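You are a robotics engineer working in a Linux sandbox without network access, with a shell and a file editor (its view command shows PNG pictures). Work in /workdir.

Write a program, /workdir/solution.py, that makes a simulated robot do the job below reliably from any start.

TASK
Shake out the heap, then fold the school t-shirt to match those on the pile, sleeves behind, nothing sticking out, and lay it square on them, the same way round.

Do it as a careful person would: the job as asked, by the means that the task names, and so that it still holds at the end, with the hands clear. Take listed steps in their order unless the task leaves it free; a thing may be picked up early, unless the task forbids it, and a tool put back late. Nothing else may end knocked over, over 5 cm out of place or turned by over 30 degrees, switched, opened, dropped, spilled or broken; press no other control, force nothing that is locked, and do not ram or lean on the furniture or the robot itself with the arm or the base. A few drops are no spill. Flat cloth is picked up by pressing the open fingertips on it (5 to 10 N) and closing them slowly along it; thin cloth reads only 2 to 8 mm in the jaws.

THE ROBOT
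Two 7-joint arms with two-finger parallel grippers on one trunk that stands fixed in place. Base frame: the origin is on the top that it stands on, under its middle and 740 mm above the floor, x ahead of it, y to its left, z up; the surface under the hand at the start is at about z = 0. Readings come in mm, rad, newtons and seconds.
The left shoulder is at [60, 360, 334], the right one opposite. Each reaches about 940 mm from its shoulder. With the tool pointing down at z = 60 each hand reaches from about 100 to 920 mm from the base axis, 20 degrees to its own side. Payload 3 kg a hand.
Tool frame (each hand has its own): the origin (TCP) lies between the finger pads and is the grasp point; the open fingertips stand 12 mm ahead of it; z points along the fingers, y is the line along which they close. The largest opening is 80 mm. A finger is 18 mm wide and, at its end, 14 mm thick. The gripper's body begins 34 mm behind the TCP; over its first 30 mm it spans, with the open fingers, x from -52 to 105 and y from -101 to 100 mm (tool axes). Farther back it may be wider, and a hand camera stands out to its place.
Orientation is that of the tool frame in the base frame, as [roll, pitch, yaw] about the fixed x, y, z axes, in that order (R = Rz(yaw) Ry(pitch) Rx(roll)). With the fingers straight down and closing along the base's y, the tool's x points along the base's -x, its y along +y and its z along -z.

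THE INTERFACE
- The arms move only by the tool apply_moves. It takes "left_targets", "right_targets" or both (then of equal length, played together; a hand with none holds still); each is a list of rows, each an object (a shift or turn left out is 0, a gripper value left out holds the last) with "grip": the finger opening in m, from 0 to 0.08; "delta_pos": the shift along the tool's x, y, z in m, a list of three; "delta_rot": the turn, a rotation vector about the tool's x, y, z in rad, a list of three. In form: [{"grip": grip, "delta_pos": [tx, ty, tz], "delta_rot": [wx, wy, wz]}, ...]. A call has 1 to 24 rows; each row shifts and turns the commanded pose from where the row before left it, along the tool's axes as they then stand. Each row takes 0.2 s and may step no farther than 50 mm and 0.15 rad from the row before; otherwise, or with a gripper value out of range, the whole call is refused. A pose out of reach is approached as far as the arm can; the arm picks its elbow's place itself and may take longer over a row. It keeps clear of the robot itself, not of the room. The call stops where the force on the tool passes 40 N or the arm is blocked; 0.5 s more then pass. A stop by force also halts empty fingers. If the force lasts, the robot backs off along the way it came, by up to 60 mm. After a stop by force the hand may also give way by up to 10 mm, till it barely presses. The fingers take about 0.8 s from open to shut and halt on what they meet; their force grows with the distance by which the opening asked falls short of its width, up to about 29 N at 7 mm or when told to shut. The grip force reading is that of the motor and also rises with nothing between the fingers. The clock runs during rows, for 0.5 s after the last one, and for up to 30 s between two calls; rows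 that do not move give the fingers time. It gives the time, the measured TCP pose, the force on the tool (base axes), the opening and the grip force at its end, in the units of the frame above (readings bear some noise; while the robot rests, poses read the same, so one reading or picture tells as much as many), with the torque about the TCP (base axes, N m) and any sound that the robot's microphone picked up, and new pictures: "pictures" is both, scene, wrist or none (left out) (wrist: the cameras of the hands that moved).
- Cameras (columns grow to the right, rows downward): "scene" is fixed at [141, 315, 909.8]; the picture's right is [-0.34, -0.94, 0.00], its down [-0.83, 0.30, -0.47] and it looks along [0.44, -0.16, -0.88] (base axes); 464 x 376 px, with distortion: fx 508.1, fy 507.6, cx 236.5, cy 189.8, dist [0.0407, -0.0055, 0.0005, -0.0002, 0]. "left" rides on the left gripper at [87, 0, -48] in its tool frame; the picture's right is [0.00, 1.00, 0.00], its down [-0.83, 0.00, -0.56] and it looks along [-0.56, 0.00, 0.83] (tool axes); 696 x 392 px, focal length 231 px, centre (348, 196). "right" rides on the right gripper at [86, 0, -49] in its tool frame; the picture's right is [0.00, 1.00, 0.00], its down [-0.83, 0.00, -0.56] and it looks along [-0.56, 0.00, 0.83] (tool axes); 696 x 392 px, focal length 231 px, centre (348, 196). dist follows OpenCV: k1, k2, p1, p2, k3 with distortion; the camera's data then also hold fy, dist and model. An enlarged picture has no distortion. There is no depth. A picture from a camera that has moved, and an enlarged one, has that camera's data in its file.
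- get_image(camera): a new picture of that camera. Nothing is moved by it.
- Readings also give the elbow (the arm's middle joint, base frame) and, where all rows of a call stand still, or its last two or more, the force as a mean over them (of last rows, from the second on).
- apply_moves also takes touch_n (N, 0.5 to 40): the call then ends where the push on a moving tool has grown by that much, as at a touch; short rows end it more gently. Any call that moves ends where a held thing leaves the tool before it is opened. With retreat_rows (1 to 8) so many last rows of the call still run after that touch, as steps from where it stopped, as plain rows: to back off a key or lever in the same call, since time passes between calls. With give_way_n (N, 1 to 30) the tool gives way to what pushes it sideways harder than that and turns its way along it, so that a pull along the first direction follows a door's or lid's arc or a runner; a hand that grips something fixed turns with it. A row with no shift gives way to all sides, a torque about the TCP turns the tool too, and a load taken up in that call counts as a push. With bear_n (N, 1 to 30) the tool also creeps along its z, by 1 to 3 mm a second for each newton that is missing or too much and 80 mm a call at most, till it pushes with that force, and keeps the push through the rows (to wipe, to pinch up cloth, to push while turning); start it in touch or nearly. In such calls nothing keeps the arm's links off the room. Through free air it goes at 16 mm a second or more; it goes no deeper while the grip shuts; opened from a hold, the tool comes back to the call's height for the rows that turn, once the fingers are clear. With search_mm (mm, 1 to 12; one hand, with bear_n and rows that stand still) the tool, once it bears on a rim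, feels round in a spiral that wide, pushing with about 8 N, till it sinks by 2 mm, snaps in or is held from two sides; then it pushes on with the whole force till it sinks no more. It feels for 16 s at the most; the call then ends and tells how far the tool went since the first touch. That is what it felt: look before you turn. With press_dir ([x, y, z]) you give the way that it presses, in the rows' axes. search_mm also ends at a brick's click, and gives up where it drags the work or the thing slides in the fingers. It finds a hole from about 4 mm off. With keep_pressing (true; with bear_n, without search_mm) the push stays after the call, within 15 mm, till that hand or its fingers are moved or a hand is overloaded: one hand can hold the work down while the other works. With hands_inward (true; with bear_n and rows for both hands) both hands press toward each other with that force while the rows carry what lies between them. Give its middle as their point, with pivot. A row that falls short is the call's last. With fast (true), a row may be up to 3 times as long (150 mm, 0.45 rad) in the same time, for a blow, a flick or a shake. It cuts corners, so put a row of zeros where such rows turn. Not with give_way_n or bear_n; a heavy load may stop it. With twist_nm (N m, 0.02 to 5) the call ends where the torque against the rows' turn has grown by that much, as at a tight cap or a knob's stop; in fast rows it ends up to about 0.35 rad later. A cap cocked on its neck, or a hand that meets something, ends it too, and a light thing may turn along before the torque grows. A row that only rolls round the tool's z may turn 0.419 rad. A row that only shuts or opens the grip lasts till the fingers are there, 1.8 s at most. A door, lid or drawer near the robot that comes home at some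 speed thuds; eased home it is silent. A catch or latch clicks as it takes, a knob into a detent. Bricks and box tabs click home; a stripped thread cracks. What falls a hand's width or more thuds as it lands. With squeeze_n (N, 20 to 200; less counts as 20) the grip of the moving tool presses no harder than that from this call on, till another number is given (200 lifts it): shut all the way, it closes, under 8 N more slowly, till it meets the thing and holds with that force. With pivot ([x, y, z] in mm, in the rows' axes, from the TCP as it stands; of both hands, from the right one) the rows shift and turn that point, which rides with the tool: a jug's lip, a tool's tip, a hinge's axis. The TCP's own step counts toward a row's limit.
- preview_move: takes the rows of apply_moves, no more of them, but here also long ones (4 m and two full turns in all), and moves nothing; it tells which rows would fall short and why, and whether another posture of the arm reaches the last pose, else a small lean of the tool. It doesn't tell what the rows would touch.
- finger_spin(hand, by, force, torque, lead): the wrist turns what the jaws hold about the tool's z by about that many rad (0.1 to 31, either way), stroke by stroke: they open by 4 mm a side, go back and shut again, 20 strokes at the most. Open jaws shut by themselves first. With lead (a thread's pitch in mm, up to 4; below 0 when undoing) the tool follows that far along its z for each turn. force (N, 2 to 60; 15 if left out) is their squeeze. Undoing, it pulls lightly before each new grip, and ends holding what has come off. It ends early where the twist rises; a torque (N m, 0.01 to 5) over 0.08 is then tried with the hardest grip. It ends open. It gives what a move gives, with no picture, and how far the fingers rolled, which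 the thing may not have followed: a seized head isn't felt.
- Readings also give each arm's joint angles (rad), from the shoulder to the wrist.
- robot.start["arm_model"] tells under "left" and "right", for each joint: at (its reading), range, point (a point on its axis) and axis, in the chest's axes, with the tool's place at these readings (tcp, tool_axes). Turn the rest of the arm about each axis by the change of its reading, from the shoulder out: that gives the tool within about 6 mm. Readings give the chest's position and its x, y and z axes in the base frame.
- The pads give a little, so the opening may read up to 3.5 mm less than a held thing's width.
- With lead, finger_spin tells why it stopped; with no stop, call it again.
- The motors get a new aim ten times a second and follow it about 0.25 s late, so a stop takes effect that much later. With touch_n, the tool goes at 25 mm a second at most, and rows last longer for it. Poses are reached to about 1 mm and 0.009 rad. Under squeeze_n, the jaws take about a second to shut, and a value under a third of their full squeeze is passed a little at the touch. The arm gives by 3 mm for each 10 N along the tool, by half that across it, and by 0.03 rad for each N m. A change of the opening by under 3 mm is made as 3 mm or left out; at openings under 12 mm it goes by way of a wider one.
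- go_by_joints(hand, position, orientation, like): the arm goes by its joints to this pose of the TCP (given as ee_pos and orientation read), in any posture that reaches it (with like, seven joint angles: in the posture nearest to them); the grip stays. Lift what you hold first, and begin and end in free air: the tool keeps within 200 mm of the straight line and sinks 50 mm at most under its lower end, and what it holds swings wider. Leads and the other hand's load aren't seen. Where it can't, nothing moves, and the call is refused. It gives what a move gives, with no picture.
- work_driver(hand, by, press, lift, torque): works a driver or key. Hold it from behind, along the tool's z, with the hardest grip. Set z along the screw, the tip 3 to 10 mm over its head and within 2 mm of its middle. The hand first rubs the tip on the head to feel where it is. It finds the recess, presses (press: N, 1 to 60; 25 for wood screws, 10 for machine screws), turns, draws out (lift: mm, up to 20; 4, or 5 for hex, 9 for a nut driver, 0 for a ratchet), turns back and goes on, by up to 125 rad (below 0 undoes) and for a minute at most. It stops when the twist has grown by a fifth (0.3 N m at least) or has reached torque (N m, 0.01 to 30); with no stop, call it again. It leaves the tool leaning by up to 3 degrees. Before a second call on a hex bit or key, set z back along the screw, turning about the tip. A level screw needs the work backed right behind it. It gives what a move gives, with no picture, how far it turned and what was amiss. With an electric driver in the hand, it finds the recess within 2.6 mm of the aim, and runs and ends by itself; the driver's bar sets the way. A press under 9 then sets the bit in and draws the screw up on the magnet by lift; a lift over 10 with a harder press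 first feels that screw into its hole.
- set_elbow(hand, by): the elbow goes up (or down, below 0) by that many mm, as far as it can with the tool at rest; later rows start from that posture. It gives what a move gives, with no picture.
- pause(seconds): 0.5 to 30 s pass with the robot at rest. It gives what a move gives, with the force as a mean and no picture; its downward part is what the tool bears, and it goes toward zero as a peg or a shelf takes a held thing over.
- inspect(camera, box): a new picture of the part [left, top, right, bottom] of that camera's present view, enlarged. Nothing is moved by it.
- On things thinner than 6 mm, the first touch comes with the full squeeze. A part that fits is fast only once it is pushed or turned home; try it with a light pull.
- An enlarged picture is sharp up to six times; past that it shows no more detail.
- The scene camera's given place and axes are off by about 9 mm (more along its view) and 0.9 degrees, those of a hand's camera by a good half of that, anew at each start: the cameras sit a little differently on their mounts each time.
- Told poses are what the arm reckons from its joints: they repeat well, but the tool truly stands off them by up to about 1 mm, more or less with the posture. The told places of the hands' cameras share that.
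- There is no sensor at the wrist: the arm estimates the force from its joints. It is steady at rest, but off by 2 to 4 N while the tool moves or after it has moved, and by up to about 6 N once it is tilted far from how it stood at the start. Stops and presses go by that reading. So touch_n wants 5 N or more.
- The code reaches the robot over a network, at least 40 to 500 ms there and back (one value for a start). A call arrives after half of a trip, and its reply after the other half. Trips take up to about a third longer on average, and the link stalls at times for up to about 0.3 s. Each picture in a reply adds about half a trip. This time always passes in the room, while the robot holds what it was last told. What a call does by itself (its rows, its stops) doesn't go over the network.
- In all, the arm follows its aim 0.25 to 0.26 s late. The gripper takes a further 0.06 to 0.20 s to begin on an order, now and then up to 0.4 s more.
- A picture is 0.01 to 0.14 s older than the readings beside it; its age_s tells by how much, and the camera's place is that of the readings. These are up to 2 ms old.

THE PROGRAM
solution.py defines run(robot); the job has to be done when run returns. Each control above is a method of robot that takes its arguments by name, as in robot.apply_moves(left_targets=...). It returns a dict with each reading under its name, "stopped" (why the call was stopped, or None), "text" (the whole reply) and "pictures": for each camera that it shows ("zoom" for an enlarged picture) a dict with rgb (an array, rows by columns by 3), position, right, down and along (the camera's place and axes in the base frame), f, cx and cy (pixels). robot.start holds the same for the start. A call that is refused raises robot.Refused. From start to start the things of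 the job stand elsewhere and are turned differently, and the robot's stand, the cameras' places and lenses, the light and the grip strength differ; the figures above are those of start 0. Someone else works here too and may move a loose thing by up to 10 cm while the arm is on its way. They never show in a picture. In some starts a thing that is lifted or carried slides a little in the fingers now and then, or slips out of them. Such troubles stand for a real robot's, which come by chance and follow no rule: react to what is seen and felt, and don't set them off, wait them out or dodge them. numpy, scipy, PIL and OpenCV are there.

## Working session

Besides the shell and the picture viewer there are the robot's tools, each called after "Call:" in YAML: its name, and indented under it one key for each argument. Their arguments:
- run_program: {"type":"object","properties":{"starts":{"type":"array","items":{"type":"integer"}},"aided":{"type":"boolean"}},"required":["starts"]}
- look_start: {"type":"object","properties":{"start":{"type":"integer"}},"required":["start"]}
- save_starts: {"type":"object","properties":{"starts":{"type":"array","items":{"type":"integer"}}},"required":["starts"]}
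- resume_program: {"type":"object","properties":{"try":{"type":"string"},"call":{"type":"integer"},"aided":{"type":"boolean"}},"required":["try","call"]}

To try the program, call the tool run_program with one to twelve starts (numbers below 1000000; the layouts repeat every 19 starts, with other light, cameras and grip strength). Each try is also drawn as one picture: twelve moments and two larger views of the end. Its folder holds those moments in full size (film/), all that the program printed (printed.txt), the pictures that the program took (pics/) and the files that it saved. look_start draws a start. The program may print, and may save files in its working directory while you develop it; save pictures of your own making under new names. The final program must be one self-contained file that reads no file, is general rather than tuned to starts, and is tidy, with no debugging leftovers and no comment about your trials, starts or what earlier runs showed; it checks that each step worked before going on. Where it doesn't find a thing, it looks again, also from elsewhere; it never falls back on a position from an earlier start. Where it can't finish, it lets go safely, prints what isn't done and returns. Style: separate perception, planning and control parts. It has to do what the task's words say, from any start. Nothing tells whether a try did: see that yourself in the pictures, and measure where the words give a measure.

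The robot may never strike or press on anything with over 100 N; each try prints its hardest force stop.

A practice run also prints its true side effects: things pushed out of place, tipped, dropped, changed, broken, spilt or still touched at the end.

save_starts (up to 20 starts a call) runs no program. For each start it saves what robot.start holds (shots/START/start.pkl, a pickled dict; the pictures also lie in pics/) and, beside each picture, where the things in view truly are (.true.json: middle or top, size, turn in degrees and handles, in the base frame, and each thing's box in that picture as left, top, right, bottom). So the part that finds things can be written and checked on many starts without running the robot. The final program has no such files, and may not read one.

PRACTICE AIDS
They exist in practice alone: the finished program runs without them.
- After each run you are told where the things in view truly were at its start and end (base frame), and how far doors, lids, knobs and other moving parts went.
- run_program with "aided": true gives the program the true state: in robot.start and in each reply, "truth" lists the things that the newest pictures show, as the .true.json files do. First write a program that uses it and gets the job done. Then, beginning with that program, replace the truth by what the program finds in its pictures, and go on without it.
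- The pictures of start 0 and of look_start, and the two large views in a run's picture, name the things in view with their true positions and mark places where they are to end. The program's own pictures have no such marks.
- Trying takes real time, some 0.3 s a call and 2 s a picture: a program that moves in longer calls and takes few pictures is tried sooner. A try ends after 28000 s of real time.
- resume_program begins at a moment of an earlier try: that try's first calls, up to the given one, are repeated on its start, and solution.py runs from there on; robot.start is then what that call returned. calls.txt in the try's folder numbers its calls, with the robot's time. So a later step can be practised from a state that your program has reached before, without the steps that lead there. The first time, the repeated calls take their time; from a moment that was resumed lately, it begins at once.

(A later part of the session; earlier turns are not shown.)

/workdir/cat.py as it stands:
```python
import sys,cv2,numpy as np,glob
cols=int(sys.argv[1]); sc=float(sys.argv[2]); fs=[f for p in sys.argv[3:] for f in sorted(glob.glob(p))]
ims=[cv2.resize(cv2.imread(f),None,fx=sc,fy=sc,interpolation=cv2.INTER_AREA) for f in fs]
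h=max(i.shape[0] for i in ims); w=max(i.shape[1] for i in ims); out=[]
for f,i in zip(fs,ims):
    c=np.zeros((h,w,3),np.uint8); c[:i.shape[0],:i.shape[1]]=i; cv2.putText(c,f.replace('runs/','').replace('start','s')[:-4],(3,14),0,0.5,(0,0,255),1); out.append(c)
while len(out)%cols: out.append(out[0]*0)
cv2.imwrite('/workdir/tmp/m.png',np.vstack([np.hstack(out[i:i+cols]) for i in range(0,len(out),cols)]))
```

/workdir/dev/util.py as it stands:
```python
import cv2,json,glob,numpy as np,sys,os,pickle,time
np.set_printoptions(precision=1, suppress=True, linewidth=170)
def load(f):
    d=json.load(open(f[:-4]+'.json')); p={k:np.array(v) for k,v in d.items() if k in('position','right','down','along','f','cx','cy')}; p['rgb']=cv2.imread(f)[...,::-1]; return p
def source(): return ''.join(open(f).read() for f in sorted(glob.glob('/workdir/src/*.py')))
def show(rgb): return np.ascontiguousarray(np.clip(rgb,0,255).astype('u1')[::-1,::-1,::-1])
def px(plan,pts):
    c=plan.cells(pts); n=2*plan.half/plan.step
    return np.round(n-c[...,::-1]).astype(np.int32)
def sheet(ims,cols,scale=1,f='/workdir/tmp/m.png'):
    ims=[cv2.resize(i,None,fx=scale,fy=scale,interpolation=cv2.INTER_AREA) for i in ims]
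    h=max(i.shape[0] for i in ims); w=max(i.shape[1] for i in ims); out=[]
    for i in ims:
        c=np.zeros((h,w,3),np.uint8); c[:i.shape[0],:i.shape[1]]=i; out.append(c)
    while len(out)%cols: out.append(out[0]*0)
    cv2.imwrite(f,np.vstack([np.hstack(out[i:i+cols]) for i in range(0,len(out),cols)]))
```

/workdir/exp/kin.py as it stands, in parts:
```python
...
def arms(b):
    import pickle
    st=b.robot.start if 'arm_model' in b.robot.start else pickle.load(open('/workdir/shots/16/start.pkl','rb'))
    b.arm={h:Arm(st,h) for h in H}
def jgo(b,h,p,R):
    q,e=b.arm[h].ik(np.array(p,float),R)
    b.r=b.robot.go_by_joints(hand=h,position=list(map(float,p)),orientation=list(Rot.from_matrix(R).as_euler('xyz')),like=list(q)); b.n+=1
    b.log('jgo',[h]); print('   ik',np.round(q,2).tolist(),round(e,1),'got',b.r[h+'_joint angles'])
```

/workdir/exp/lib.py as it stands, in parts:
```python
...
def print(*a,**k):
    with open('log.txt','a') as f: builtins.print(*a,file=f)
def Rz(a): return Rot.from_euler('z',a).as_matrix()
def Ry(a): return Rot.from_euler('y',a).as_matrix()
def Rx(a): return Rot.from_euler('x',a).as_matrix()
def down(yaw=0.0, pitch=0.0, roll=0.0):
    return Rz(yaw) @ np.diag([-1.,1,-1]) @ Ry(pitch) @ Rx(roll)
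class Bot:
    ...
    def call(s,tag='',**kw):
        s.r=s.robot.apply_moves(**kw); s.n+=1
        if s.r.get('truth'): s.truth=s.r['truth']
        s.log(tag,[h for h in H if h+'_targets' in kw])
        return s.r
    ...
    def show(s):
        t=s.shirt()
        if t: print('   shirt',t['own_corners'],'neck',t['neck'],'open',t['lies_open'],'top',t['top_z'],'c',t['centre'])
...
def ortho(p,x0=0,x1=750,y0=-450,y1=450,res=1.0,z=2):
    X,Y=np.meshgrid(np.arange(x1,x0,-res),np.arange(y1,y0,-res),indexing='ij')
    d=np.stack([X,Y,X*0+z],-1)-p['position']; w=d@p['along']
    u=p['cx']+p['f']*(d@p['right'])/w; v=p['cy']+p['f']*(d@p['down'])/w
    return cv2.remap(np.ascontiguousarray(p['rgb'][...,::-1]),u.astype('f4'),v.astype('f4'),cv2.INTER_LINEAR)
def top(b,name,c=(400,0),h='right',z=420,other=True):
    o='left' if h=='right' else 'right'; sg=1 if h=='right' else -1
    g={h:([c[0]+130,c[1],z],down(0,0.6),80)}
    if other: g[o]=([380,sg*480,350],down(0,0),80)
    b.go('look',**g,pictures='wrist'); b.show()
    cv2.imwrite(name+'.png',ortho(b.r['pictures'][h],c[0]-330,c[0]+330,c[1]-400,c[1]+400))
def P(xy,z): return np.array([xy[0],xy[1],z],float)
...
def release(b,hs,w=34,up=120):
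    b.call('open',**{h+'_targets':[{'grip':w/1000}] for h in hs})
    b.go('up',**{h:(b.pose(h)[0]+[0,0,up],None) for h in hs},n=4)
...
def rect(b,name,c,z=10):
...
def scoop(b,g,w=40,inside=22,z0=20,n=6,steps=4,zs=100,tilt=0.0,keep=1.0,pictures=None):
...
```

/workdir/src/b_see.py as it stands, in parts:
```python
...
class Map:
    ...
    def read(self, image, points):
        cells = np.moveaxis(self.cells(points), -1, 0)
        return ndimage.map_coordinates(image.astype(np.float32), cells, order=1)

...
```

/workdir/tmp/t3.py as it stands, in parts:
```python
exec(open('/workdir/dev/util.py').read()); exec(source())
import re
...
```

```bash
cd /workdir; sed -n 28,50p exp/kin.py; cat runs/018_start35/log.txt | cut -c1-220; cat > exp/e13.py <<'E'
def run(robot):
    b=Bot(robot); arms(b)
    c=np.array([426.3,12.1]); L=403; u=np.array([1.,0.017]); v=np.array([-u[1],u[0]]); a=0.017
    e=c-u*(L/2-22)
    g={'left':(e+v*72,u,down(a-np.pi/2)),'right':(e-v*72,u,down(a+np.pi/2))}
    jgo(b,'right',P(e-v*110+u*30,200),g['right'][2]); jgo(b,'left',P(e+v*110+u*30,200),g['left'][2])
    scoop(b,g,z0=20,w=44,inside=30,keep=0.5); b.show()
    def path(pts): return {h:[([x,11+(72 if h=='left' else -72),z],None) for x,z in pts] for h in H}
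    b.go('drag',**path([(255,35),(175,40)])); b.show()
    x0,x1=175,528
    b.go('over',**path([((x0+x1)/2-(x1-x0)/2*np.cos(t),34+150*np.sin(t)) for t in np.linspace(0,np.pi,13)[1:]]),n=1,step=40); b.show()
    release(b,H,w=40); b.go('apart',left=([450,130,250],None),right=([450,-130,250],None))
    top(b,'o4',(400,0)); c,L,W,u=rect(b,'pack',(400,0))
    carry(b,c,L)
def carry(b,c,L,inside=72,w=66):
    u=np.array([1.,0.017]); v=np.array([-u[1],u[0]]); a=0.017
    e=c+u*L/2; g={'left':(e+v*70,-u,down(a-np.pi/2)),'right':(e-v*70,-u,down(a+np.pi/2))}
    jgo(b,'right',P(e-v*110-u*50,200),g['right'][2]); jgo(b,'left',P(e+v*110-u*50,200),g['left'][2])
    scoop(b,g,z0=27,w=w,inside=inside,keep=0.8,steps=6); b.show()
    pc=np.array([315,-460.]); pa=np.radians(-7); pu=np.array([np.cos(pa),np.sin(pa)]); pv=np.array([-pu[1],pu[0]])
    def key(q,an,z,tilt,lean):
        vv=np.array([-np.sin(an),np.cos(an)])
        return {h:(P(q+s*70*vv,z),Rz(an)@Ry(tilt)@Rx(-lean*(h=='left'))@down(-s*np.pi/2)) for h,s in (('left',1),('right',-1))}
    def go(tag,ks,**kw): b.go(tag,**{h:[k[h] for k in ks] for h in H},**kw); b.show()
    q=e-u*65
    go('lift',[key(q-u*15,a,100,0,0),key(q-u*70,a,200,0.2,0),key(q-u*100,a,260,0.3,0)],step=35,pictures='both')
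    go('over',[key(np.array([380,-230.]),pa/2,265,0.4,0.2),key(pc-pu*20,pa,260,0.6,0.5),key(pc-pu*80,pa,240,0.75,0.5)],step=35,pictures='both')
    end=pc+pu*(111-66)
    go('lay',[key(pc-pu*80,pa,215,0.75,0.5),key(pc-pu*45,pa,180,0.6,0.5),key(end-pu*25,pa,115,0.2,0.45),key(end,pa,84,0,0.4)],step=20,pictures='wrist')
    b.call('open',**{h+'_targets':[{'grip':0.05}] for h in H})
    go('up',[key(end+pu*10,pa,110,0,0.4),key(end+pu*10,pa,200,0,0.4)],step=30)
    b.go('away',left=([420,100,300],down(-0.8)))
    b.go('look',right=([430,-480,400],down(-0.2,0.55),80),pictures='wrist'); b.show()
    cv2.imwrite('o5.png',ortho(b.r['pictures']['right'],100,560,-700,-220,z=62,res=.7))
    print([ (t['name'],t['centre'],t.get('turn')) for t in b.truth])
E
cat exp/lib.py exp/kin.py exp/e13.py > solution.py
```

```text
            if abs(dq).max()<1e-4: break
        p0,R0,_,_=s.fk(q)
        return q,np.linalg.norm(p-p0)+300*Rot.from_matrix(R@R0.T).magnitude()
def arms(b):
    import pickle
    st=b.robot.start if 'arm_model' in b.robot.start else pickle.load(open('/workdir/shots/16/start.pkl','rb'))
    b.arm={h:Arm(st,h) for h in H}
def jgo(b,h,p,R):
    q,e=b.arm[h].ik(np.array(p,float),R)
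    b.r=b.robot.go_by_joints(hand=h,position=list(map(float,p)),orientation=list(Rot.from_matrix(R).as_euler('xyz')),like=list(q)); b.n+=1
    b.log('jgo',[h]); print('   ik',np.round(q,2).tolist(),round(e,1),'got',b.r[h+'_joint angles'])
#1 jgo t=99.7 real=5 r:[ 278.  -100.4  199.9] F[2.7 0.7 0.5] w79.5 
   ik [0.87, -0.42, -0.0, 2.89, -0.0, 0.67, -0.72] 0.0 got [0.857, -0.417, 0.019, 2.889, 0.007, 0.668, -0.719]
#2 jgo t=105.7 real=13 l:[274.6 119.8 199.8] F[0.6 0.3 1.6] w79.9 
   ik [-1.31, 0.92, 2.01, 2.86, -0.97, 1.06, -0.02] 0.0 got [-1.299, 0.934, 2.0, 2.855, -0.984, 1.079, -0.002]
#3 over t=107.4 real=18 l:[253.9  80.   20.5] F[-0.3  1.1  0.5] w44.0 r:[256.  -62.8  20. ] F[ 1.4 -0.3  1.1] w43.5 
#4 close t=109.6 real=36 l:[264.4  79.9  17.9] F[-1.   0.2  4.3] w6.3 r:[267.3 -62.5  16.8] F[0.  0.4 6.4] w3.8 
   shirt [[605.0, 61.0, 13.0], [577.0, -35.0, 21.0], [297.0, -56.0, 18.0], [287.0, 46.0, 13.0]] neck [241.0, -8.0, 8.0] open 0.49 top 41.0 c [416.0, 9.0, 8.0]
#5 drag t=111.4 real=50 l:[175.6  83.7  38.3] F[1.9 0.1 0.8] w4.8 r:[175.1 -61.7  38.7] F[1.8 0.  0. ] w3.6 
   shirt [[516.0, 55.0, 13.0], [485.0, -40.0, 21.0], [206.0, -56.0, 25.0], [196.0, 52.0, 14.0]] neck [155.0, -5.0, 26.0] open 0.49 top 46.0 c [324.0, 7.0, 10.0]
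#6 over t=118.9 real=110 l:[561.2  82.3  34. ] F[ 1.1 -1.3  1.6] w4.8 r:[561.6 -59.9  32.6] F[1.3 0.6 1.1] w3.6 
   shirt [[522.0, 60.0, 1.0], [487.0, -41.0, 18.0], [558.0, -30.0, 3.0], [549.0, 59.0, 1.0]] neck [541.0, -6.0, 29.0] open 0.26 top 40.0 c [487.0, 9.0, 14.0]
#7 open t=120.4 real=122 l:[561.   82.5  34.1] F[ 1.3 -0.8  1.1] w39.8 r:[561.4 -60.   32.7] F[1.5 0.3 0.7] w39.8 
#8 up t=122.0 real=130 l:[561.4  83.  153.5] F[ 0.5  0.6 -0.9] w39.8 r:[561.7 -59.8 152.7] F[1.5 0.4 0.1] w39.8 
#9 apart t=123.6 real=132 l:[449.9 130.4 250.6] F[ 1.2 -0.5  0.7] w39.8 r:[ 450.1 -130.7  249.7] F[2.  0.7 0.7] w39.8 
#10 look t=127.0 real=137 l:[380.7 479.9 351.1] F[ 0.6 -0.9  0.2] w79.8 r:[529.2   1.  419.3] F[1.5 0.1 0.6] w79.7 
   shirt [[518.0, 58.0, 2.0], [482.0, -38.0, 16.0], [550.0, -28.0, 3.0], [541.0, 57.0, 1.0]] neck [610.0, -10.0, 2.0] open 0.31 top 42.0 c [484.0, 9.0, 14.0]
   rect pack [501.4  13.1 237.5 205.9   2.2] fill 0.899
```

Call:
resume_program:
  try: "014_start35"
  call: 34
  aided: true

```text
start 35: the program ran to its end; ended at 161 s after 21 calls; force stops 0; side effects: none; picture: runs/026_start35/film.png
truly, at the start (base frame, mm): blue school t-shirt middle [557.0, 304.0, 32.0], its own corners (two of the hem, then the upper outer ends) [[478.0, 316.0, 1.0], [551.0, 309.0, 1.0], [585.0, 198.0, 1.0], [519.0, 391.0, 1.0]], the middle of its top edge [634.0, 265.0, 5.0], 21% lying open; dial middle [800.0, -140.0, 208.0], turned to 0.0 degrees (shut 0.0, open 355.0); kitchen timer middle [800.0, -140.0, 177.0], turned 0.0 degrees
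truly, at the end (base frame, mm): blue school t-shirt middle [290.0, -410.0, 51.0], its own corners (two of the hem, then the upper outer ends) [[306.0, -256.0, 5.0], [363.0, -327.0, 16.0], [204.0, -550.0, 31.0], [273.0, -358.0, 34.0]], the middle of its top edge [349.0, -496.0, 52.0], 33% lying open; folded school t-shirt middle [315.0, -460.0, 39.0], turned -97.0 degrees; folded school t-shirt middle [313.0, -463.0, 18.0], turned -100.0 degrees; laundry board middle [313.0, -457.0, 4.0], turned -99.0 degrees
truly, parts that move: dial turns from 0 (shut) to 355 (open) degrees: 0 at the start, 0 to 0 on the way, 0 at the end; gadget drawer slides from 0 (shut) to 390 (open) mm: 0 at the start, 0 to 0 on the way, 0 at the end
```

```bash
cd /workdir; cut -c1-250 runs/026_start35/log.txt | tail -26; ls runs/026_start35/pics/*.png; python3 cat.py 3 0.7 runs/026_start35/o4.png runs/026_start35/o5.png $(ls runs/026_start35/pics/*.png | tail -11 | head -9)
```

```text
#7 open t=120.2 real=108 l:[527.5  82.3  33.8] F[ 2.2 -1.   2.1] w39.8 r:[527.9 -60.6  33.3] F[1.9 1.  1.6] w39.6 
#8 up t=121.6 real=122 l:[528.1  83.5 154.7] F[ 0.8  0.1 -1.1] w39.8 r:[527.3 -60.7 153.2] F[ 1.6 -0.2  0.4] w39.8 
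#9 apart t=123.8 real=128 l:[449.9 129.  249.1] F[0.7 0.1 0.6] w39.8 r:[ 451.2 -129.1  250.4] F[2.2 0.4 0.8] w39.8 
#10 look t=127.3 real=135 l:[381.1 481.2 351. ] F[ 0.6 -0.9 -0.5] w79.8 r:[529.2   0.  418.9] F[1.  0.  0.8] w79.7 
   shirt [[507.0, 61.0, 2.0], [466.0, -39.0, 11.0], [490.0, -40.0, 17.0], [508.0, 57.0, 8.0]] neck [571.0, -6.0, 2.0] open 0.3 top 42.0 c [453.0, 9.0, 14.0]
   rect pack [472.5   6.5 233.  203.    0. ] fill 0.901
#11 jgo t=130.6 real=142 r:[ 541.4 -101.7  200.1] F[ 1.5 -0.5 -0.3] w79.7 
   ik [0.49, 0.17, -0.0, 2.22, 0.0, 0.75, -1.1] 0.0 got [0.492, 0.173, -0.002, 2.218, 0.007, 0.749, -1.103]
#12 jgo t=133.0 real=146 l:[537.6 117.3 199.8] F[0.5 0.8 0.4] w79.8 
   ik [0.47, 0.14, 0.0, 2.26, 0.0, 0.74, -1.08] 0.0 got [0.466, 0.147, 0.003, 2.255, -0.005, 0.742, -1.082]
#13 over t=135.3 real=153 l:[548.8  77.1  27.8] F[0.5 1.7 0.7] w65.8 r:[551.2 -63.1  27.6] F[1.7 1.7 0.5] w65.7 
#14 close t=138.0 real=182 l:[522.6  76.7  19.7] F[1.5 2.1 5.5] w2.1 r:[526.5 -62.9  17.5] F[ 2.9 -0.4  5.2] w4.3 
   shirt [[502.0, 60.0, 1.0], [463.0, -39.0, 12.0], [487.0, -39.0, 16.0], [502.0, 57.0, 3.0]] neck [561.0, -14.0, 7.0] open 0.27 top 39.0 c [452.0, 9.0, 12.0]
#15 lift t=141.2 real=213 l:[421.9  75.7 257.5] F[0.1 0.  0.4] w2.1 r:[424.2 -64.  257.6] F[1.4 0.9 0.6] w3.9 
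   shirt [[503.0, 61.0, 4.0], [470.0, -35.0, 13.0], [405.0, -107.0, 97.0], [451.0, 108.0, 110.0]] neck [448.0, -22.0, 232.0] open 0.17 top 258.0 c [428.0, 4.0, 100.0]
#16 over t=146.0 real=256 l:[ 245.4 -381.2  239.8] F[ 0.9 -4.2  3.8] w2.1 r:[ 227.9 -520.9  237.9] F[1.4 0.2 1. ] w3.9 
   shirt [[305.0, -256.0, 5.0], [365.0, -325.0, 15.0], [200.0, -547.0, 79.0], [267.0, -336.0, 89.0]] neck [250.0, -485.0, 208.0] open 0.26 top 242.0 c [264.0, -405.0, 100.0]
#17 lay t=149.5 real=292 l:[ 367.8 -394.9   84.2] F[ 0.4 -0.7  1.4] w2.1 r:[ 350.8 -535.8   83.9] F[ 1.8 -0.1  1.6] w3.6 
   shirt [[306.0, -256.0, 5.0], [362.0, -327.0, 17.0], [204.0, -556.0, 35.0], [273.0, -358.0, 34.0]] neck [348.0, -497.0, 52.0] open 0.32 top 96.0 c [292.0, -411.0, 51.0]
#18 open t=151.0 real=304 l:[ 367.6 -395.    84. ] F[ 1.1 -1.1  1. ] w49.6 r:[ 350.7 -535.8   83.8] F[ 1.7 -0.2  1.5] w50.1 
#19 up t=153.2 real=318 l:[ 378.2 -397.5  199.5] F[ 1.9 -2.4  0.3] w49.6 r:[ 361.8 -535.8  200.8] F[ 1.7 -0.2  0.3] w50.1 
   shirt [[306.0, -256.0, 5.0], [363.0, -327.0, 16.0], [204.0, -550.0, 31.0], [273.0, -358.0, 34.0]] neck [349.0, -496.0, 52.0] open 0.33 top 95.0 c [290.0, -410.0, 51.0]
#20 away t=156.3 real=323 l:[418.2  99.2 301.6] F[ 0.7 -0.3  0. ] w49.6 
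#21 look t=160.5 real=331 r:[ 429.9 -480.1  400.5] F[1.2 0.2 1. ] w79.9 
   shirt [[306.0, -256.0, 5.0], [363.0, -327.0, 16.0], [204.0, -550.0, 31.0], [273.0, -358.0, 34.0]] neck [349.0, -496.0, 52.0] open 0.33 top 95.0 c [290.0, -410.0, 51.0]
[('blue school t-shirt', [290.0, -410.0, 51.0], None), ('folded school t-shirt', [315.0, -460.0, 39.0], None), ('folded school t-shirt', [313.0, -463.0, 18.0], None), ('laundry board', [313.0, -457.0, 4.0], None)]
runs/026_start35/pics/049_left.png
runs/026_start35/pics/049_right.png
runs/026_start35/pics/063_left.png
runs/026_start35/pics/063_right.png
runs/026_start35/pics/070_left.png
runs/026_start35/pics/070_right.png
runs/026_start35/pics/070_scene.png
runs/026_start35/pics/071_left.png
runs/026_start35/pics/071_right.png
runs/026_start35/pics/071_scene.png
runs/026_start35/pics/072_left.png
runs/026_start35/pics/072_right.png
runs/026_start35/pics/077_right.png
```

View /workdir/tmp/m.png

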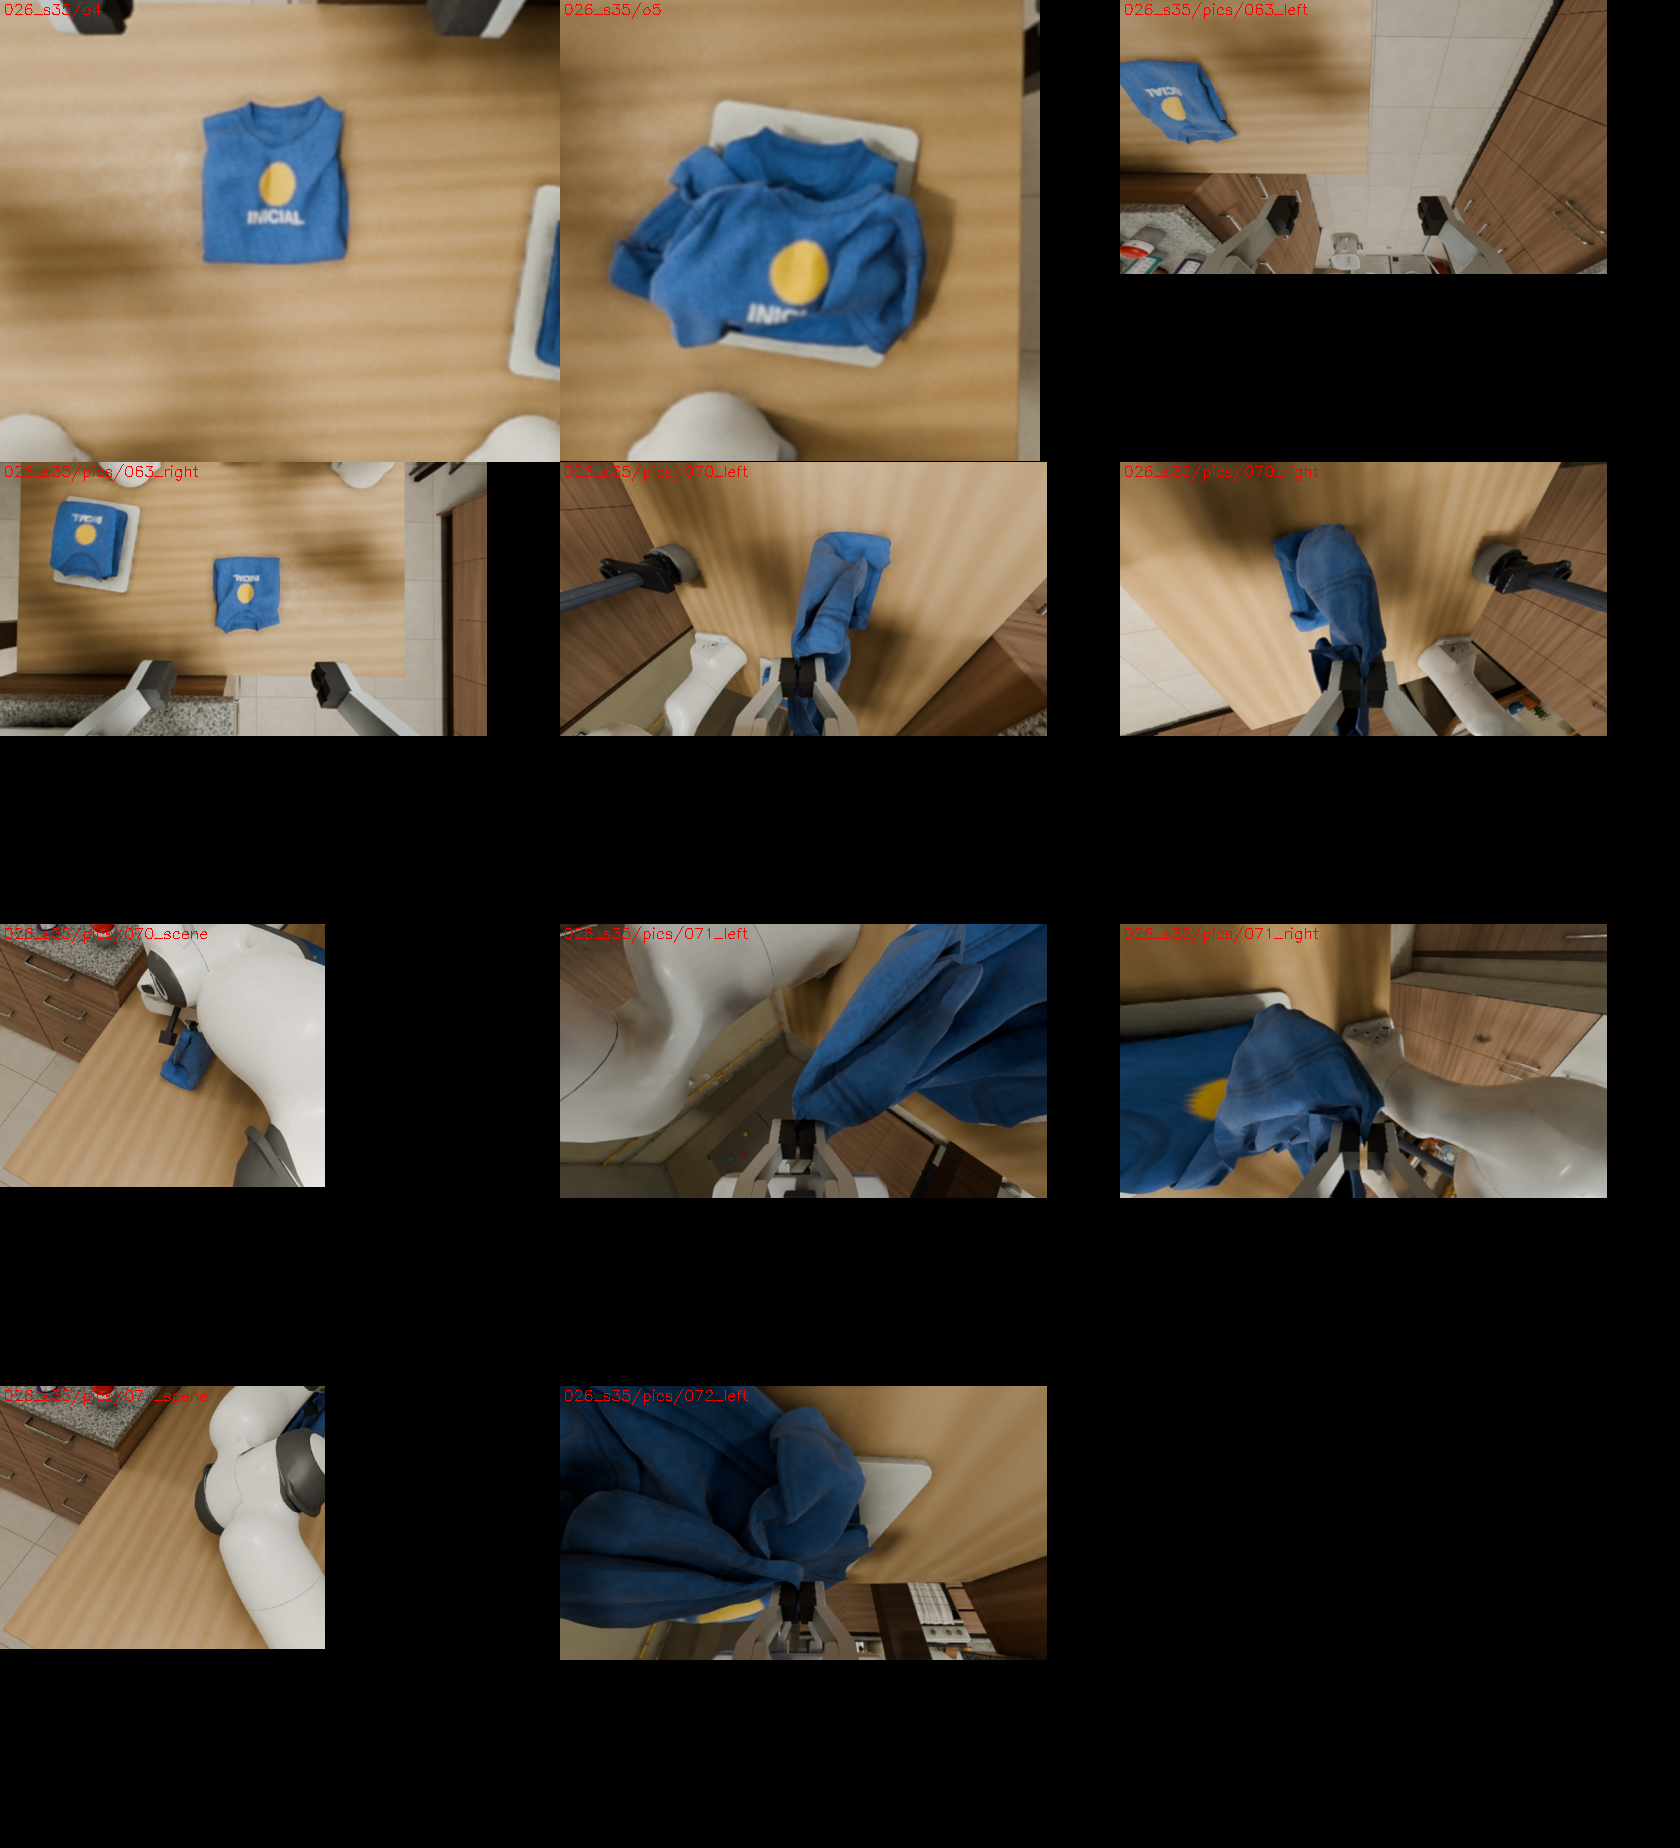

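```bash
cd /workdir; for d in runs/01[2-9]* runs/02[0-4]*; do echo "$d $(grep -h VARIANT $d/log.txt) $(ls $d | grep '^o' | tr '\n' ' ')"; done; cut -c1-200 runs/024_start35/log.txt; python3 -c "
import json
print(json.load(open('shots/16/pics/000_right.true.json')))" | cut -c1-1500
```

```text
runs/012_start0  o1.png o2.png o3.png 
runs/013_start0  o1.png o2.png 
runs/014_start0 VARIANT 5 o0.png o1.png o2.png o3.png o4.png o5.png 
runs/014_start14 VARIANT 6 o0.png o1.png o2.png o3.png o4.png o5.png 
runs/014_start16 VARIANT 0 o0.png o1.png o2.png o3.png o4.png o5.png 
runs/014_start18 VARIANT 7 o0.png o1.png o2.png o3.png o4.png o5.png 
runs/014_start19 VARIANT 4 o0.png o1.png o2.png o3.png o4.png o5.png 
runs/014_start33 VARIANT 1 o0.png o1.png o2.png o3.png o4.png o5.png 
runs/014_start35 VARIANT 2 o0.png o1.png o2.png o3.png o4.png o5.png 
runs/014_start37 VARIANT 3 o0.png o1.png o2.png o3.png o4.png o5.png 
runs/015_start35  o4.png 
runs/016_start35  o4.png 
runs/017_start35  
runs/018_start35  o4.png 
runs/019_start35 VARIANT 0 o5.png 
runs/020_start35 VARIANT 1 o5.png 
runs/021_start35 VARIANT 2 o5.png 
runs/022_start35 VARIANT 0 o5.png 
runs/023_start35 VARIANT 1 o5.png 
runs/024_start35 VARIANT 0 o5.png 
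VARIANT 0
#1 drag t=137.2 real=20 r:[ 367.2 -309.9   89.7] F[ 0.9  0.  -0.6] w6.7 
   shirt [[378.0, -162.0, 2.0], [402.0, -266.0, 24.0], [455.0, -216.0, 4.0], [397.0, -148.0, 1.0]] neck [492.0, -162.0, 2.0] open 0.29 top 97.0 c [379.0, -223.0, 23.0]
#3 drag t=139.5 real=36 r:[ 355.3 -420.4  110.2] F[ 1.6  0.6 -0.5] w6.7 
   shirt [[347.0, -272.0, 1.0], [383.0, -357.0, 50.0], [421.0, -321.0, 4.0], [365.0, -256.0, 1.0]] neck [460.0, -262.0, 2.0] open 0.28 top 118.0 c [356.0, -330.0, 35.0]
#5 drag t=142.6 real=60 r:[ 304.  -594.6   90.5] F[1.6 0.6 0.4] w6.7 
   shirt [[319.0, -402.0, 51.0], [342.0, -521.0, 68.0], [371.0, -447.0, 52.0], [333.0, -395.0, 41.0]] neck [427.0, -426.0, 35.0] open 0.3 top 98.0 c [319.0, -484.0, 63.0]
#7 open t=144.6 real=70 r:[ 304.2 -594.8   90.6] F[1.2 0.5 0.8] w50.3 
#8 up t=146.2 real=72 r:[ 303.8 -595.   210.5] F[2.1 0.7 0.5] w50.3 
#9 look t=148.5 real=75 l:[380.1 480.6 350.2] F[ 0.1 -0.6  0. ] w79.8 r:[ 459.3 -379.   419.9] F[0.7 0.  1. ] w79.9 
   shirt [[319.0, -402.0, 51.0], [343.0, -521.0, 68.0], [371.0, -447.0, 52.0], [333.0, -396.0, 41.0]] neck [427.0, -426.0, 35.0] open 0.31 top 91.0 c [319.0, -485.0, 61.0]
{'time_s': 0.0, 'things': [{'name': 'blue school t-shirt', 'centre': [557.0, 304.0, 32.0], 'corners': [[579.0, 179.0, 8.0], [645.0, 241.0, 2.0], [508.0, 416.0, 3.0], [469.0, 375.0, 4.0]], 'top_z': 111.0, 'own_corners': [[479.0, 316.0, 1.0], [551.0, 309.0, 1.0], [585.0, 198.0, 1.0], [519.0, 391.0, 1.0]], 'lies_open': 0.21, 'neck': [634.0, 265.0, 5.0], 'box': [402, 69, 569, 200]}, {'name': 'dial', 'centre': [800.0, -140.0, 208.0], 'moves': 'turns', 'axis': [0.0, 0.0, -1.0], 'pivot': [800.0, -140.0, 199.0], 'now': 0.0, 'shut_open': [0.0, 355.0], 'box': [192, 338, 218, 365]}, {'name': 'kitchen timer', 'centre': [800.0, -140.0, 177.0],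 'size': [62.0, 62.0, 34.0], 'yaw': 0.0, 'tilt': 0, 'foot_top_z': [160.0, 195.0]}]}
```

```bash
cd /workdir; python3 - <<'E'
import cv2,numpy as np
exec(open('dev/util.py').read())
ims=[]
for n in ('o3','o4','o5'):
  for s in (0,14,18,16,33,35):
    im=cv2.imread(f'runs/014_start{s}/{n}.png')[80:560,200:600].copy(); cv2.putText(im,f'{s} {n}',(5,25),0,.8,(0,0,255),2); ims.append(im)
sheet(ims,6,.62)
E
grep -A12 "rect pack" runs/014_start0/log.txt | cut -c1-220 | head -16
```

```text
   rect pack [487.2  38.7 386.9 278.9 -84.3] fill 0.787
#43 mid t=136.9 real=530 l:[299.4 129.9 200.1] F[-1.1  0.1 -0.2] w80.0 r:[ 300.1 -130.2  199.7] F[ 1.2 -2.  -0.8] w79.4 
#44 over t=140.1 real=534 l:[510.3 209.7 110.4] F[-1.1 -0.1  0.1] w59.8 r:[389.4 164.3 112.5] F[ 0.9 -0.8  0.5] w60.5 
#45 close t=143.4 real=538 l:[509.7 209.8  96.9] F[0.9 0.2 1. ] w0.0 r:[389.3 164.4  98.5] F[-0.6 -0.9  1.5] w0.0 
   shirt [[465.0, 224.0, 2.0], [466.0, 110.0, 16.0], [647.0, -116.0, 9.0], [340.0, 139.0, 1.0]] neck [408.0, -100.0, 6.0] open 0.6 top 47.0 c [496.0, 47.0, 10.0]
#46 lift t=149.4 real=546 l:[331.5  69.2 300. ] F[1.2 0.  0.4] w0.0 r:[331.1 -67.7 300.1] F[-1.  -0.9 -0.6] w0.0 
   shirt [[465.0, 224.0, 2.0], [466.0, 110.0, 16.0], [647.0, -116.0, 9.0], [340.0, 139.0, 1.0]] neck [408.0, -100.0, 6.0] open 0.6 top 47.0 c [496.0, 47.0, 10.0]
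#48 lay t=153.3 real=554 l:[544.7  68.6  35.3] F[-0.1 -1.1  0.8] w0.0 r:[545.6 -67.6  36. ] F[-0.4 -1.1  0.5] w0.0 
   shirt [[465.0, 224.0, 2.0], [467.0, 110.0, 16.0], [647.0, -116.0, 9.0], [340.0, 139.0, 1.0]] neck [408.0, -100.0, 6.0] open 0.6 top 46.0 c [496.0, 47.0, 10.0]
#49 open t=155.0 real=562 l:[544.8  68.6  35.6] F[-0.2  0.2  0.9] w59.8 r:[545.3 -67.8  36.2] F[ 1.5 -0.7 -0.1] w59.8 
#50 up t=156.7 real=568 l:[544.3  69.1 156.5] F[ 0.1  0.7 -0.4] w59.8 r:[544.4 -68.2 156.3] F[-0.6 -0.6 -1. ] w59.8 
#51 apart t=158.1 real=570 l:[500.3 130.  249.3] F[0.6 0.5 0.5] w59.8 r:[ 500.3 -129.1  249.8] F[ 0.1 -1.  -1.6] w59.8 
#52 look t=161.9 real=576 l:[380.4 480.3 350.2] F[-0.2 -0.1  0.6] w79.7 r:[550.7   0.4 418.7] F[-0.3 -1.1 -1.1] w79.7 
--
   rect pack [492.6  38.8 387.8 279.7 -82.3] fill 0.793
```

View /workdir/tmp/m.png

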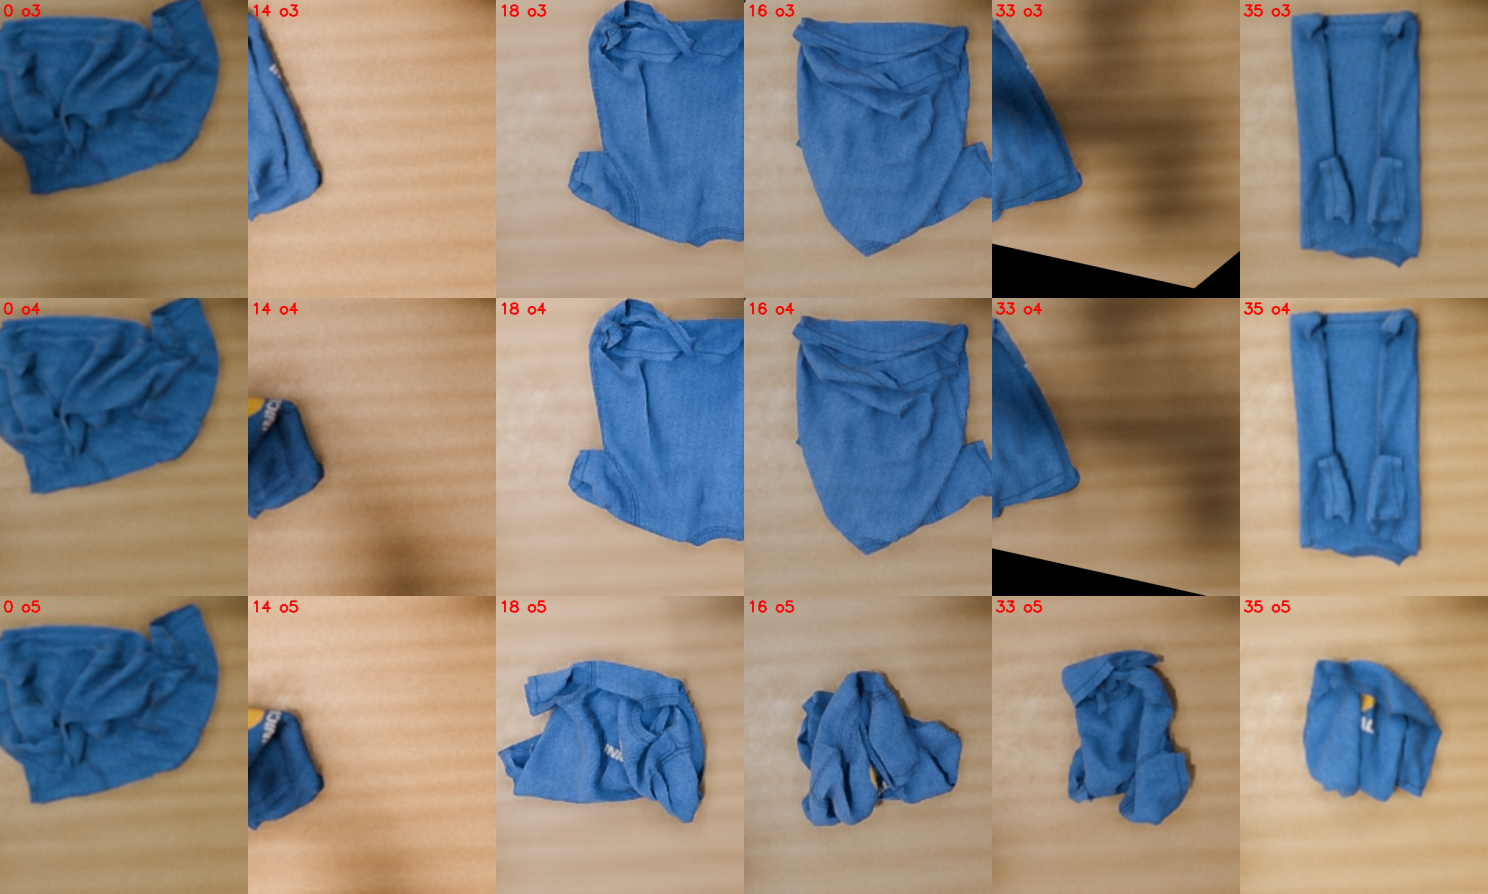

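```bash
cd /workdir; cat > exp/e14.py <<'E'
def run(robot):
    b=Bot(robot); arms(b)
    c=np.array([426.3,12.1]); L=403; u=np.array([1.,0.017]); v=np.array([-u[1],u[0]]); a=0.017
    e=c+u*L/2
    g={'left':(e+v*72,-u,down(a-np.pi/2)),'right':(e-v*72,-u,down(a+np.pi/2))}
    jgo(b,'right',P(e-v*110-u*60,220),g['right'][2]); jgo(b,'left',P(e+v*110-u*60,220),g['left'][2])
    scoop(b,g,z0=22,w=42,inside=42,keep=1); b.show()
    def path(pts): return {h:[([x,11+(72 if h=='left' else -72),z],None) for x,z in pts] for h in H}
    x0,x1=586,292
    b.go('over',**path([((x0+x1)/2-(x1-x0)/2*np.cos(t),36+125*np.sin(t)) for t in np.linspace(0,np.pi,11)[1:]]),n=1,step=40); b.show()
    release(b,H,w=40); b.go('apart',left=([450,130,250],None),right=([450,-130,250],None))
    top(b,'o4',(340,0)); c,L,W,u=rect(b,'pack',(340,0))
E
cat exp/lib.py exp/kin.py exp/e14.py > solution.py
```

```text
(no output)
```

Call:
resume_program:
  try: "014_start35"
  call: 34
  aided: true

```text
start 35: the program ran to its end; ended at 120 s after 9 calls; force stops 1, the hardest at 62 N; side effects: none; picture: runs/027_start35/film.png
truly, at the start (base frame, mm): blue school t-shirt middle [557.0, 304.0, 32.0], its own corners (two of the hem, then the upper outer ends) [[478.0, 316.0, 1.0], [551.0, 309.0, 1.0], [585.0, 198.0, 1.0], [519.0, 391.0, 1.0]], the middle of its top edge [634.0, 265.0, 5.0], 21% lying open; dial middle [800.0, -140.0, 208.0], turned to 0.0 degrees (shut 0.0, open 355.0); kitchen timer middle [800.0, -140.0, 177.0], turned 0.0 degrees
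truly, at the end (base frame, mm): blue school t-shirt middle [420.0, 8.0, 8.0], its own corners (two of the hem, then the upper outer ends) [[610.0, 63.0, 13.0], [582.0, -36.0, 21.0], [303.0, -57.0, 18.0], [293.0, 46.0, 12.0]], the middle of its top edge [230.0, -5.0, 3.0], 51% lying open; dial middle [800.0, -140.0, 208.0], turned to 0.0 degrees (shut 0.0, open 355.0); kitchen timer middle [800.0, -140.0, 177.0], turned 0.0 degrees
truly, parts that move: dial turns from 0 (shut) to 355 (open) degrees: 0 at the start, 0 to 0 on the way, 0 at the end; gadget drawer slides from 0 (shut) to 390 (open) mm: 0 at the start, 0 to 0 on the way, 0 at the end
```

```bash
cd /workdir; cut -c1-330 runs/027_start35/log.txt | head -12; echo; cut -c1-200 runs/016_start35/log.txt | head -14; diff runs/015_start35/solution.py runs/016_start35/solution.py | cut -c1-200; tail -12 runs/016_start35/solution.py | cut -c1-200
```

```text
#1 jgo t=99.2 real=5 r:[569.5 -95.9 220. ] F[ 2.   0.1 -0.5] w79.5 
   ik [0.48, 0.21, -0.0, 2.1, 0.0, 0.83, -1.11] 0.0 got [0.473, 0.211, 0.005, 2.101, -0.005, 0.829, -1.108]
#2 jgo t=102.4 real=9 l:[565.9 124.2 220.2] F[0.9 0.3 0.8] w79.9 
   ik [0.44, 0.17, 0.0, 2.16, 0.0, 0.81, -1.12] 0.0 got [0.415, 0.169, 0.023, 2.159, -0.009, 0.813, -1.11]
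#3 over t=104.5 real=13 l:[599.2  93.4 116.8] F[1.  0.2 0.7] w41.9 r:[601.8 -62.4 120.8] F[-2.3 -1.1  3.2] w41.4 stopped in row 4 (right hand): the force on the tool passed its limit at 62 N (the readings are from after the stop); the commanded pose is now the measured one
#4 close t=106.7 real=16 l:[578.2  92.4 112.4] F[ 1.6 -0.6  2.2] w0.0 r:[580.1 -62.4 113.6] F[ 1.8 -0.3  0.4] w0.0 
   shirt [[610.0, 63.0, 13.0], [582.0, -36.0, 21.0], [303.0, -57.0, 18.0], [293.0, 46.0, 12.0]] neck [230.0, -5.0, 3.0] open 0.51 top 41.0 c [420.0, 8.0, 8.0]
#5 over t=111.0 real=25 l:[291.8  82.5  36.2] F[1.4 0.6 1.7] w0.0 r:[292.2 -61.3  36.6] F[1.8 0.  0.3] w0.0 
   shirt [[610.0, 63.0, 13.0], [582.0, -36.0, 21.0], [303.0, -57.0, 17.0], [293.0, 46.0, 12.0]] neck [230.0, -5.0, 3.0] open 0.51 top 41.0 c [420.0, 8.0, 8.0]
#6 open t=112.3 real=34 l:[292.2  82.6  36.3] F[1.1 0.6 1.5] w40.0 r:[292.5 -61.   36.2] F[1.5 0.  0.1] w40.0 
#7 up t=113.8 real=39 l:[291.9  82.4 156.3] F[-0.4  1.2 -0.3] w40.0 r:[291.7 -61.5 156.8] F[2.6 0.7 0.2] w40.0 
#8 apart t=116.2 real=42 l:[450.  130.4 250.2] F[1.1 0.2 0.2] w40.0 r:[ 450.9 -129.9  249.6] F[1.4 0.5 1.2] w40.0 

#1 drag t=105.5 real=16 l:[164.6  82.1  38.5] F[ 2.3 -0.3  1.7] w4.3 r:[164.8 -61.2  38.8] F[0.9 0.3 0.7] w4.1 
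   shirt [[506.0, 58.0, 13.0], [477.0, -38.0, 21.0], [198.0, -56.0, 26.0], [186.0, 50.0, 17.0]] neck [148.0, -4.0, 19.0] open 0.47 top 48.0 c [316.0, 8.0, 11.0]
#2 over t=106.4 real=24 l:[164.8  82.6  38.4] F[ 1.6 -0.8  1.3] w4.3 r:[169.1 -61.2  55.7] F[1.6 0.1 0. ] w4.1 
   shirt [[507.0, 58.0, 13.0], [477.0, -38.0, 21.0], [202.0, -55.0, 38.0], [187.0, 50.0, 21.0]] neck [152.0, -6.0, 27.0] open 0.47 top 65.0 c [316.0, 8.0, 13.0]
#3 open t=107.8 real=33 l:[164.7  82.5  38.4] F[ 1.6 -0.4  1.3] w40.5 r:[169.  -60.9  55.7] F[ 1.4 -0.2  0.2] w40.0 
#4 up t=108.8 real=35 l:[164.7  82.5  38.4] F[ 1.8 -0.3  1.2] w40.5 r:[168.4 -61.8  84.6] F[1.8 0.  0.9] w40.0 
#5 apart t=109.7 real=36 l:[164.7  82.5  38.4] F[ 1.8 -0.1  1.3] w40.5 r:[203.7 -69.5 106.5] F[ 1.8 -0.5  0.3] w40.0 
#6 look t=111.1 real=40 l:[164.8  82.4  38.3] F[ 1.8 -0.3  1.3] w79.9 r:[228.4 -64.8 130.9] F[ 2.2 -0.8 -0.2] w79.9 
   shirt [[507.0, 58.0, 13.0], [477.0, -38.0, 21.0], [195.0, -56.0, 18.0], [187.0, 48.0, 14.0]] neck [127.0, -8.0, 2.0] open 0.5 top 40.0 c [315.0, 8.0, 8.0]
   rect pack [342.1  22.5 446.7 227.8   1.8] fill 0.779
194,201c194,197
<     c=np.array([426.3,12.1]); L=403; u=np.array([1.,0.017]); v=np.array([-u[1],u[0]]); a=0.017
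<     e=c-u*(L/2-22)
<     g={'left':(e+v*70,u,down(a-np.pi/2)),'right':(e-v*70,u,down(a+np.pi/2))}
<     b.go('mid',left=(P(e+v*130+u*30,200),g['left'][2]),right=(P(e-v*130+u*30,200),g['right'][2]))
<     scoop(b,g,z0=20,w=44,inside=30,keep=0.5,pictures='wrist'); b.show()
<     def path(pts): return {h:[([x,12+(70 if h=='left' else -70),z],None) for x,z in pts] for h in g}
<     b.go('lift',**path([(275,90),(300,170),(320,215)]),pictures='both'); b.show()
<     b.go('over',**path([(320+200*np.sin(t),28+187*np.cos(t)) for t in np.linspace(0,np.pi/2,7)[1:]]),n=2); b.show()
---
>     def path(pts): return {h:[([x,11+(72 if h=='left' else -72),z],None) for x,z in pts] for h in H}
>     b.go('drag',**path([(255,35),(165,40)])); b.show()
>     x0,x1=165,548
>     b.go('over',**path([((x0+x1)/2-(x1-x0)/2*np.cos(t),34+150*np.sin(t)) for t in np.linspace(0,np.pi,13)[1:]]),n=1,step=30,pictures='wrist'); b.show()
    scoop(b,g,z0=18,w=40,inside=28); b.show()
    e=c-u*(L/2-32)
    fold(b,g,{'left':e+v*70,'right':e-v*70},zend=34,k=0.7,n=14); b.show()
    release(b,H); b.go('apart',left=([300,130,250],None),right=([300,-130,250],None))
def run(robot):
    b=Bot(robot)
    def path(pts): return {h:[([x,11+(72 if h=='left' else -72),z],None) for x,z in pts] for h in H}
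    b.go('drag',**path([(255,35),(165,40)])); b.show()
    x0,x1=165,548
    b.go('over',**path([((x0+x1)/2-(x1-x0)/2*np.cos(t),34+150*np.sin(t)) for t in np.linspace(0,np.pi,13)[1:]]),n=1,step=30,pictures='wrist'); b.show()
    release(b,H,w=40); b.go('apart',left=([450,130,250],None),right=([450,-130,250],None))
    top(b,'o4',(400,0)); rect(b,'pack',(400,0))
```

```bash
cd /workdir; cat > exp/e14.py <<'E'
def run(robot):
    b=Bot(robot); arms(b)
    c=np.array([426.3,12.1]); L=403; u=np.array([1.,0.017]); v=np.array([-u[1],u[0]]); a=0.017
    def path(pts): return {h:[([x,11+(72 if h=='left' else -72),z],None) for x,z in pts] for h in H}
    e=c-u*(L/2-22)
    g={'left':(e+v*72,u,down(a-np.pi/2)),'right':(e-v*72,u,down(a+np.pi/2))}
    jgo(b,'right',P(e-v*110+u*30,200),g['right'][2]); jgo(b,'left',P(e+v*110+u*30,200),g['left'][2])
    scoop(b,g,z0=20,w=36,inside=24,keep=0.5); b.show()
    b.go('drag',**path([(255,26),(215,26)])); release(b,H,w=40); b.show()
    e=c+u*(L/2-46)
    g={'left':(e+v*72,-u,down(a-np.pi/2)),'right':(e-v*72,-u,down(a+np.pi/2))}
    scoop(b,g,z0=22,w=46,inside=40,keep=1); b.show()
    x0,x1=542,245
    b.go('over',**path([((x0+x1)/2-(x1-x0)/2*np.cos(t),36+125*np.sin(t)) for t in np.linspace(0,np.pi,11)[1:]]),n=1,step=40); b.show()
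    release(b,H,w=40); b.go('apart',left=([400,130,250],None),right=([400,-130,250],None))
    top(b,'o4',(340,0)); c,L,W,u=rect(b,'pack',(340,0))
    z=robot.inspect(camera='right',box=[248,30,448,190]); cv2.imwrite('o5.png',ortho(z['pictures']['zoom'],120,460,-160,180,0.5,z=10))
E
cat exp/lib.py exp/kin.py exp/e14.py > solution.py
```

```text
(no output)
```

Call:
resume_program:
  try: "014_start35"
  call: 34
  aided: true

```text
start 35: the program ran to its end; ended at 140 s after 15 calls; force stops 0; side effects: none; picture: runs/028_start35/film.png
truly, at the start (base frame, mm): blue school t-shirt middle [557.0, 304.0, 32.0], its own corners (two of the hem, then the upper outer ends) [[478.0, 316.0, 1.0], [551.0, 309.0, 1.0], [585.0, 198.0, 1.0], [519.0, 391.0, 1.0]], the middle of its top edge [634.0, 265.0, 5.0], 21% lying open; dial middle [800.0, -140.0, 208.0], turned to 0.0 degrees (shut 0.0, open 355.0); kitchen timer middle [800.0, -140.0, 177.0], turned 0.0 degrees
truly, at the end (base frame, mm): blue school t-shirt middle [295.0, 4.0, 14.0], its own corners (two of the hem, then the upper outer ends) [[215.0, 34.0, 19.0], [247.0, -37.0, 23.0], [250.0, -54.0, 9.0], [249.0, 47.0, 13.0]], the middle of its top edge [186.0, -2.0, 2.0], 27% lying open; dial middle [800.0, -140.0, 208.0], turned to 0.0 degrees (shut 0.0, open 355.0); kitchen timer middle [800.0, -140.0, 177.0], turned 0.0 degrees
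truly, parts that move: dial turns from 0 (shut) to 355 (open) degrees: 0 at the start, 0 to 0 on the way, 0 at the end; gadget drawer slides from 0 (shut) to 390 (open) mm: 0 at the start, 0 to 0 on the way, 0 at the end
```

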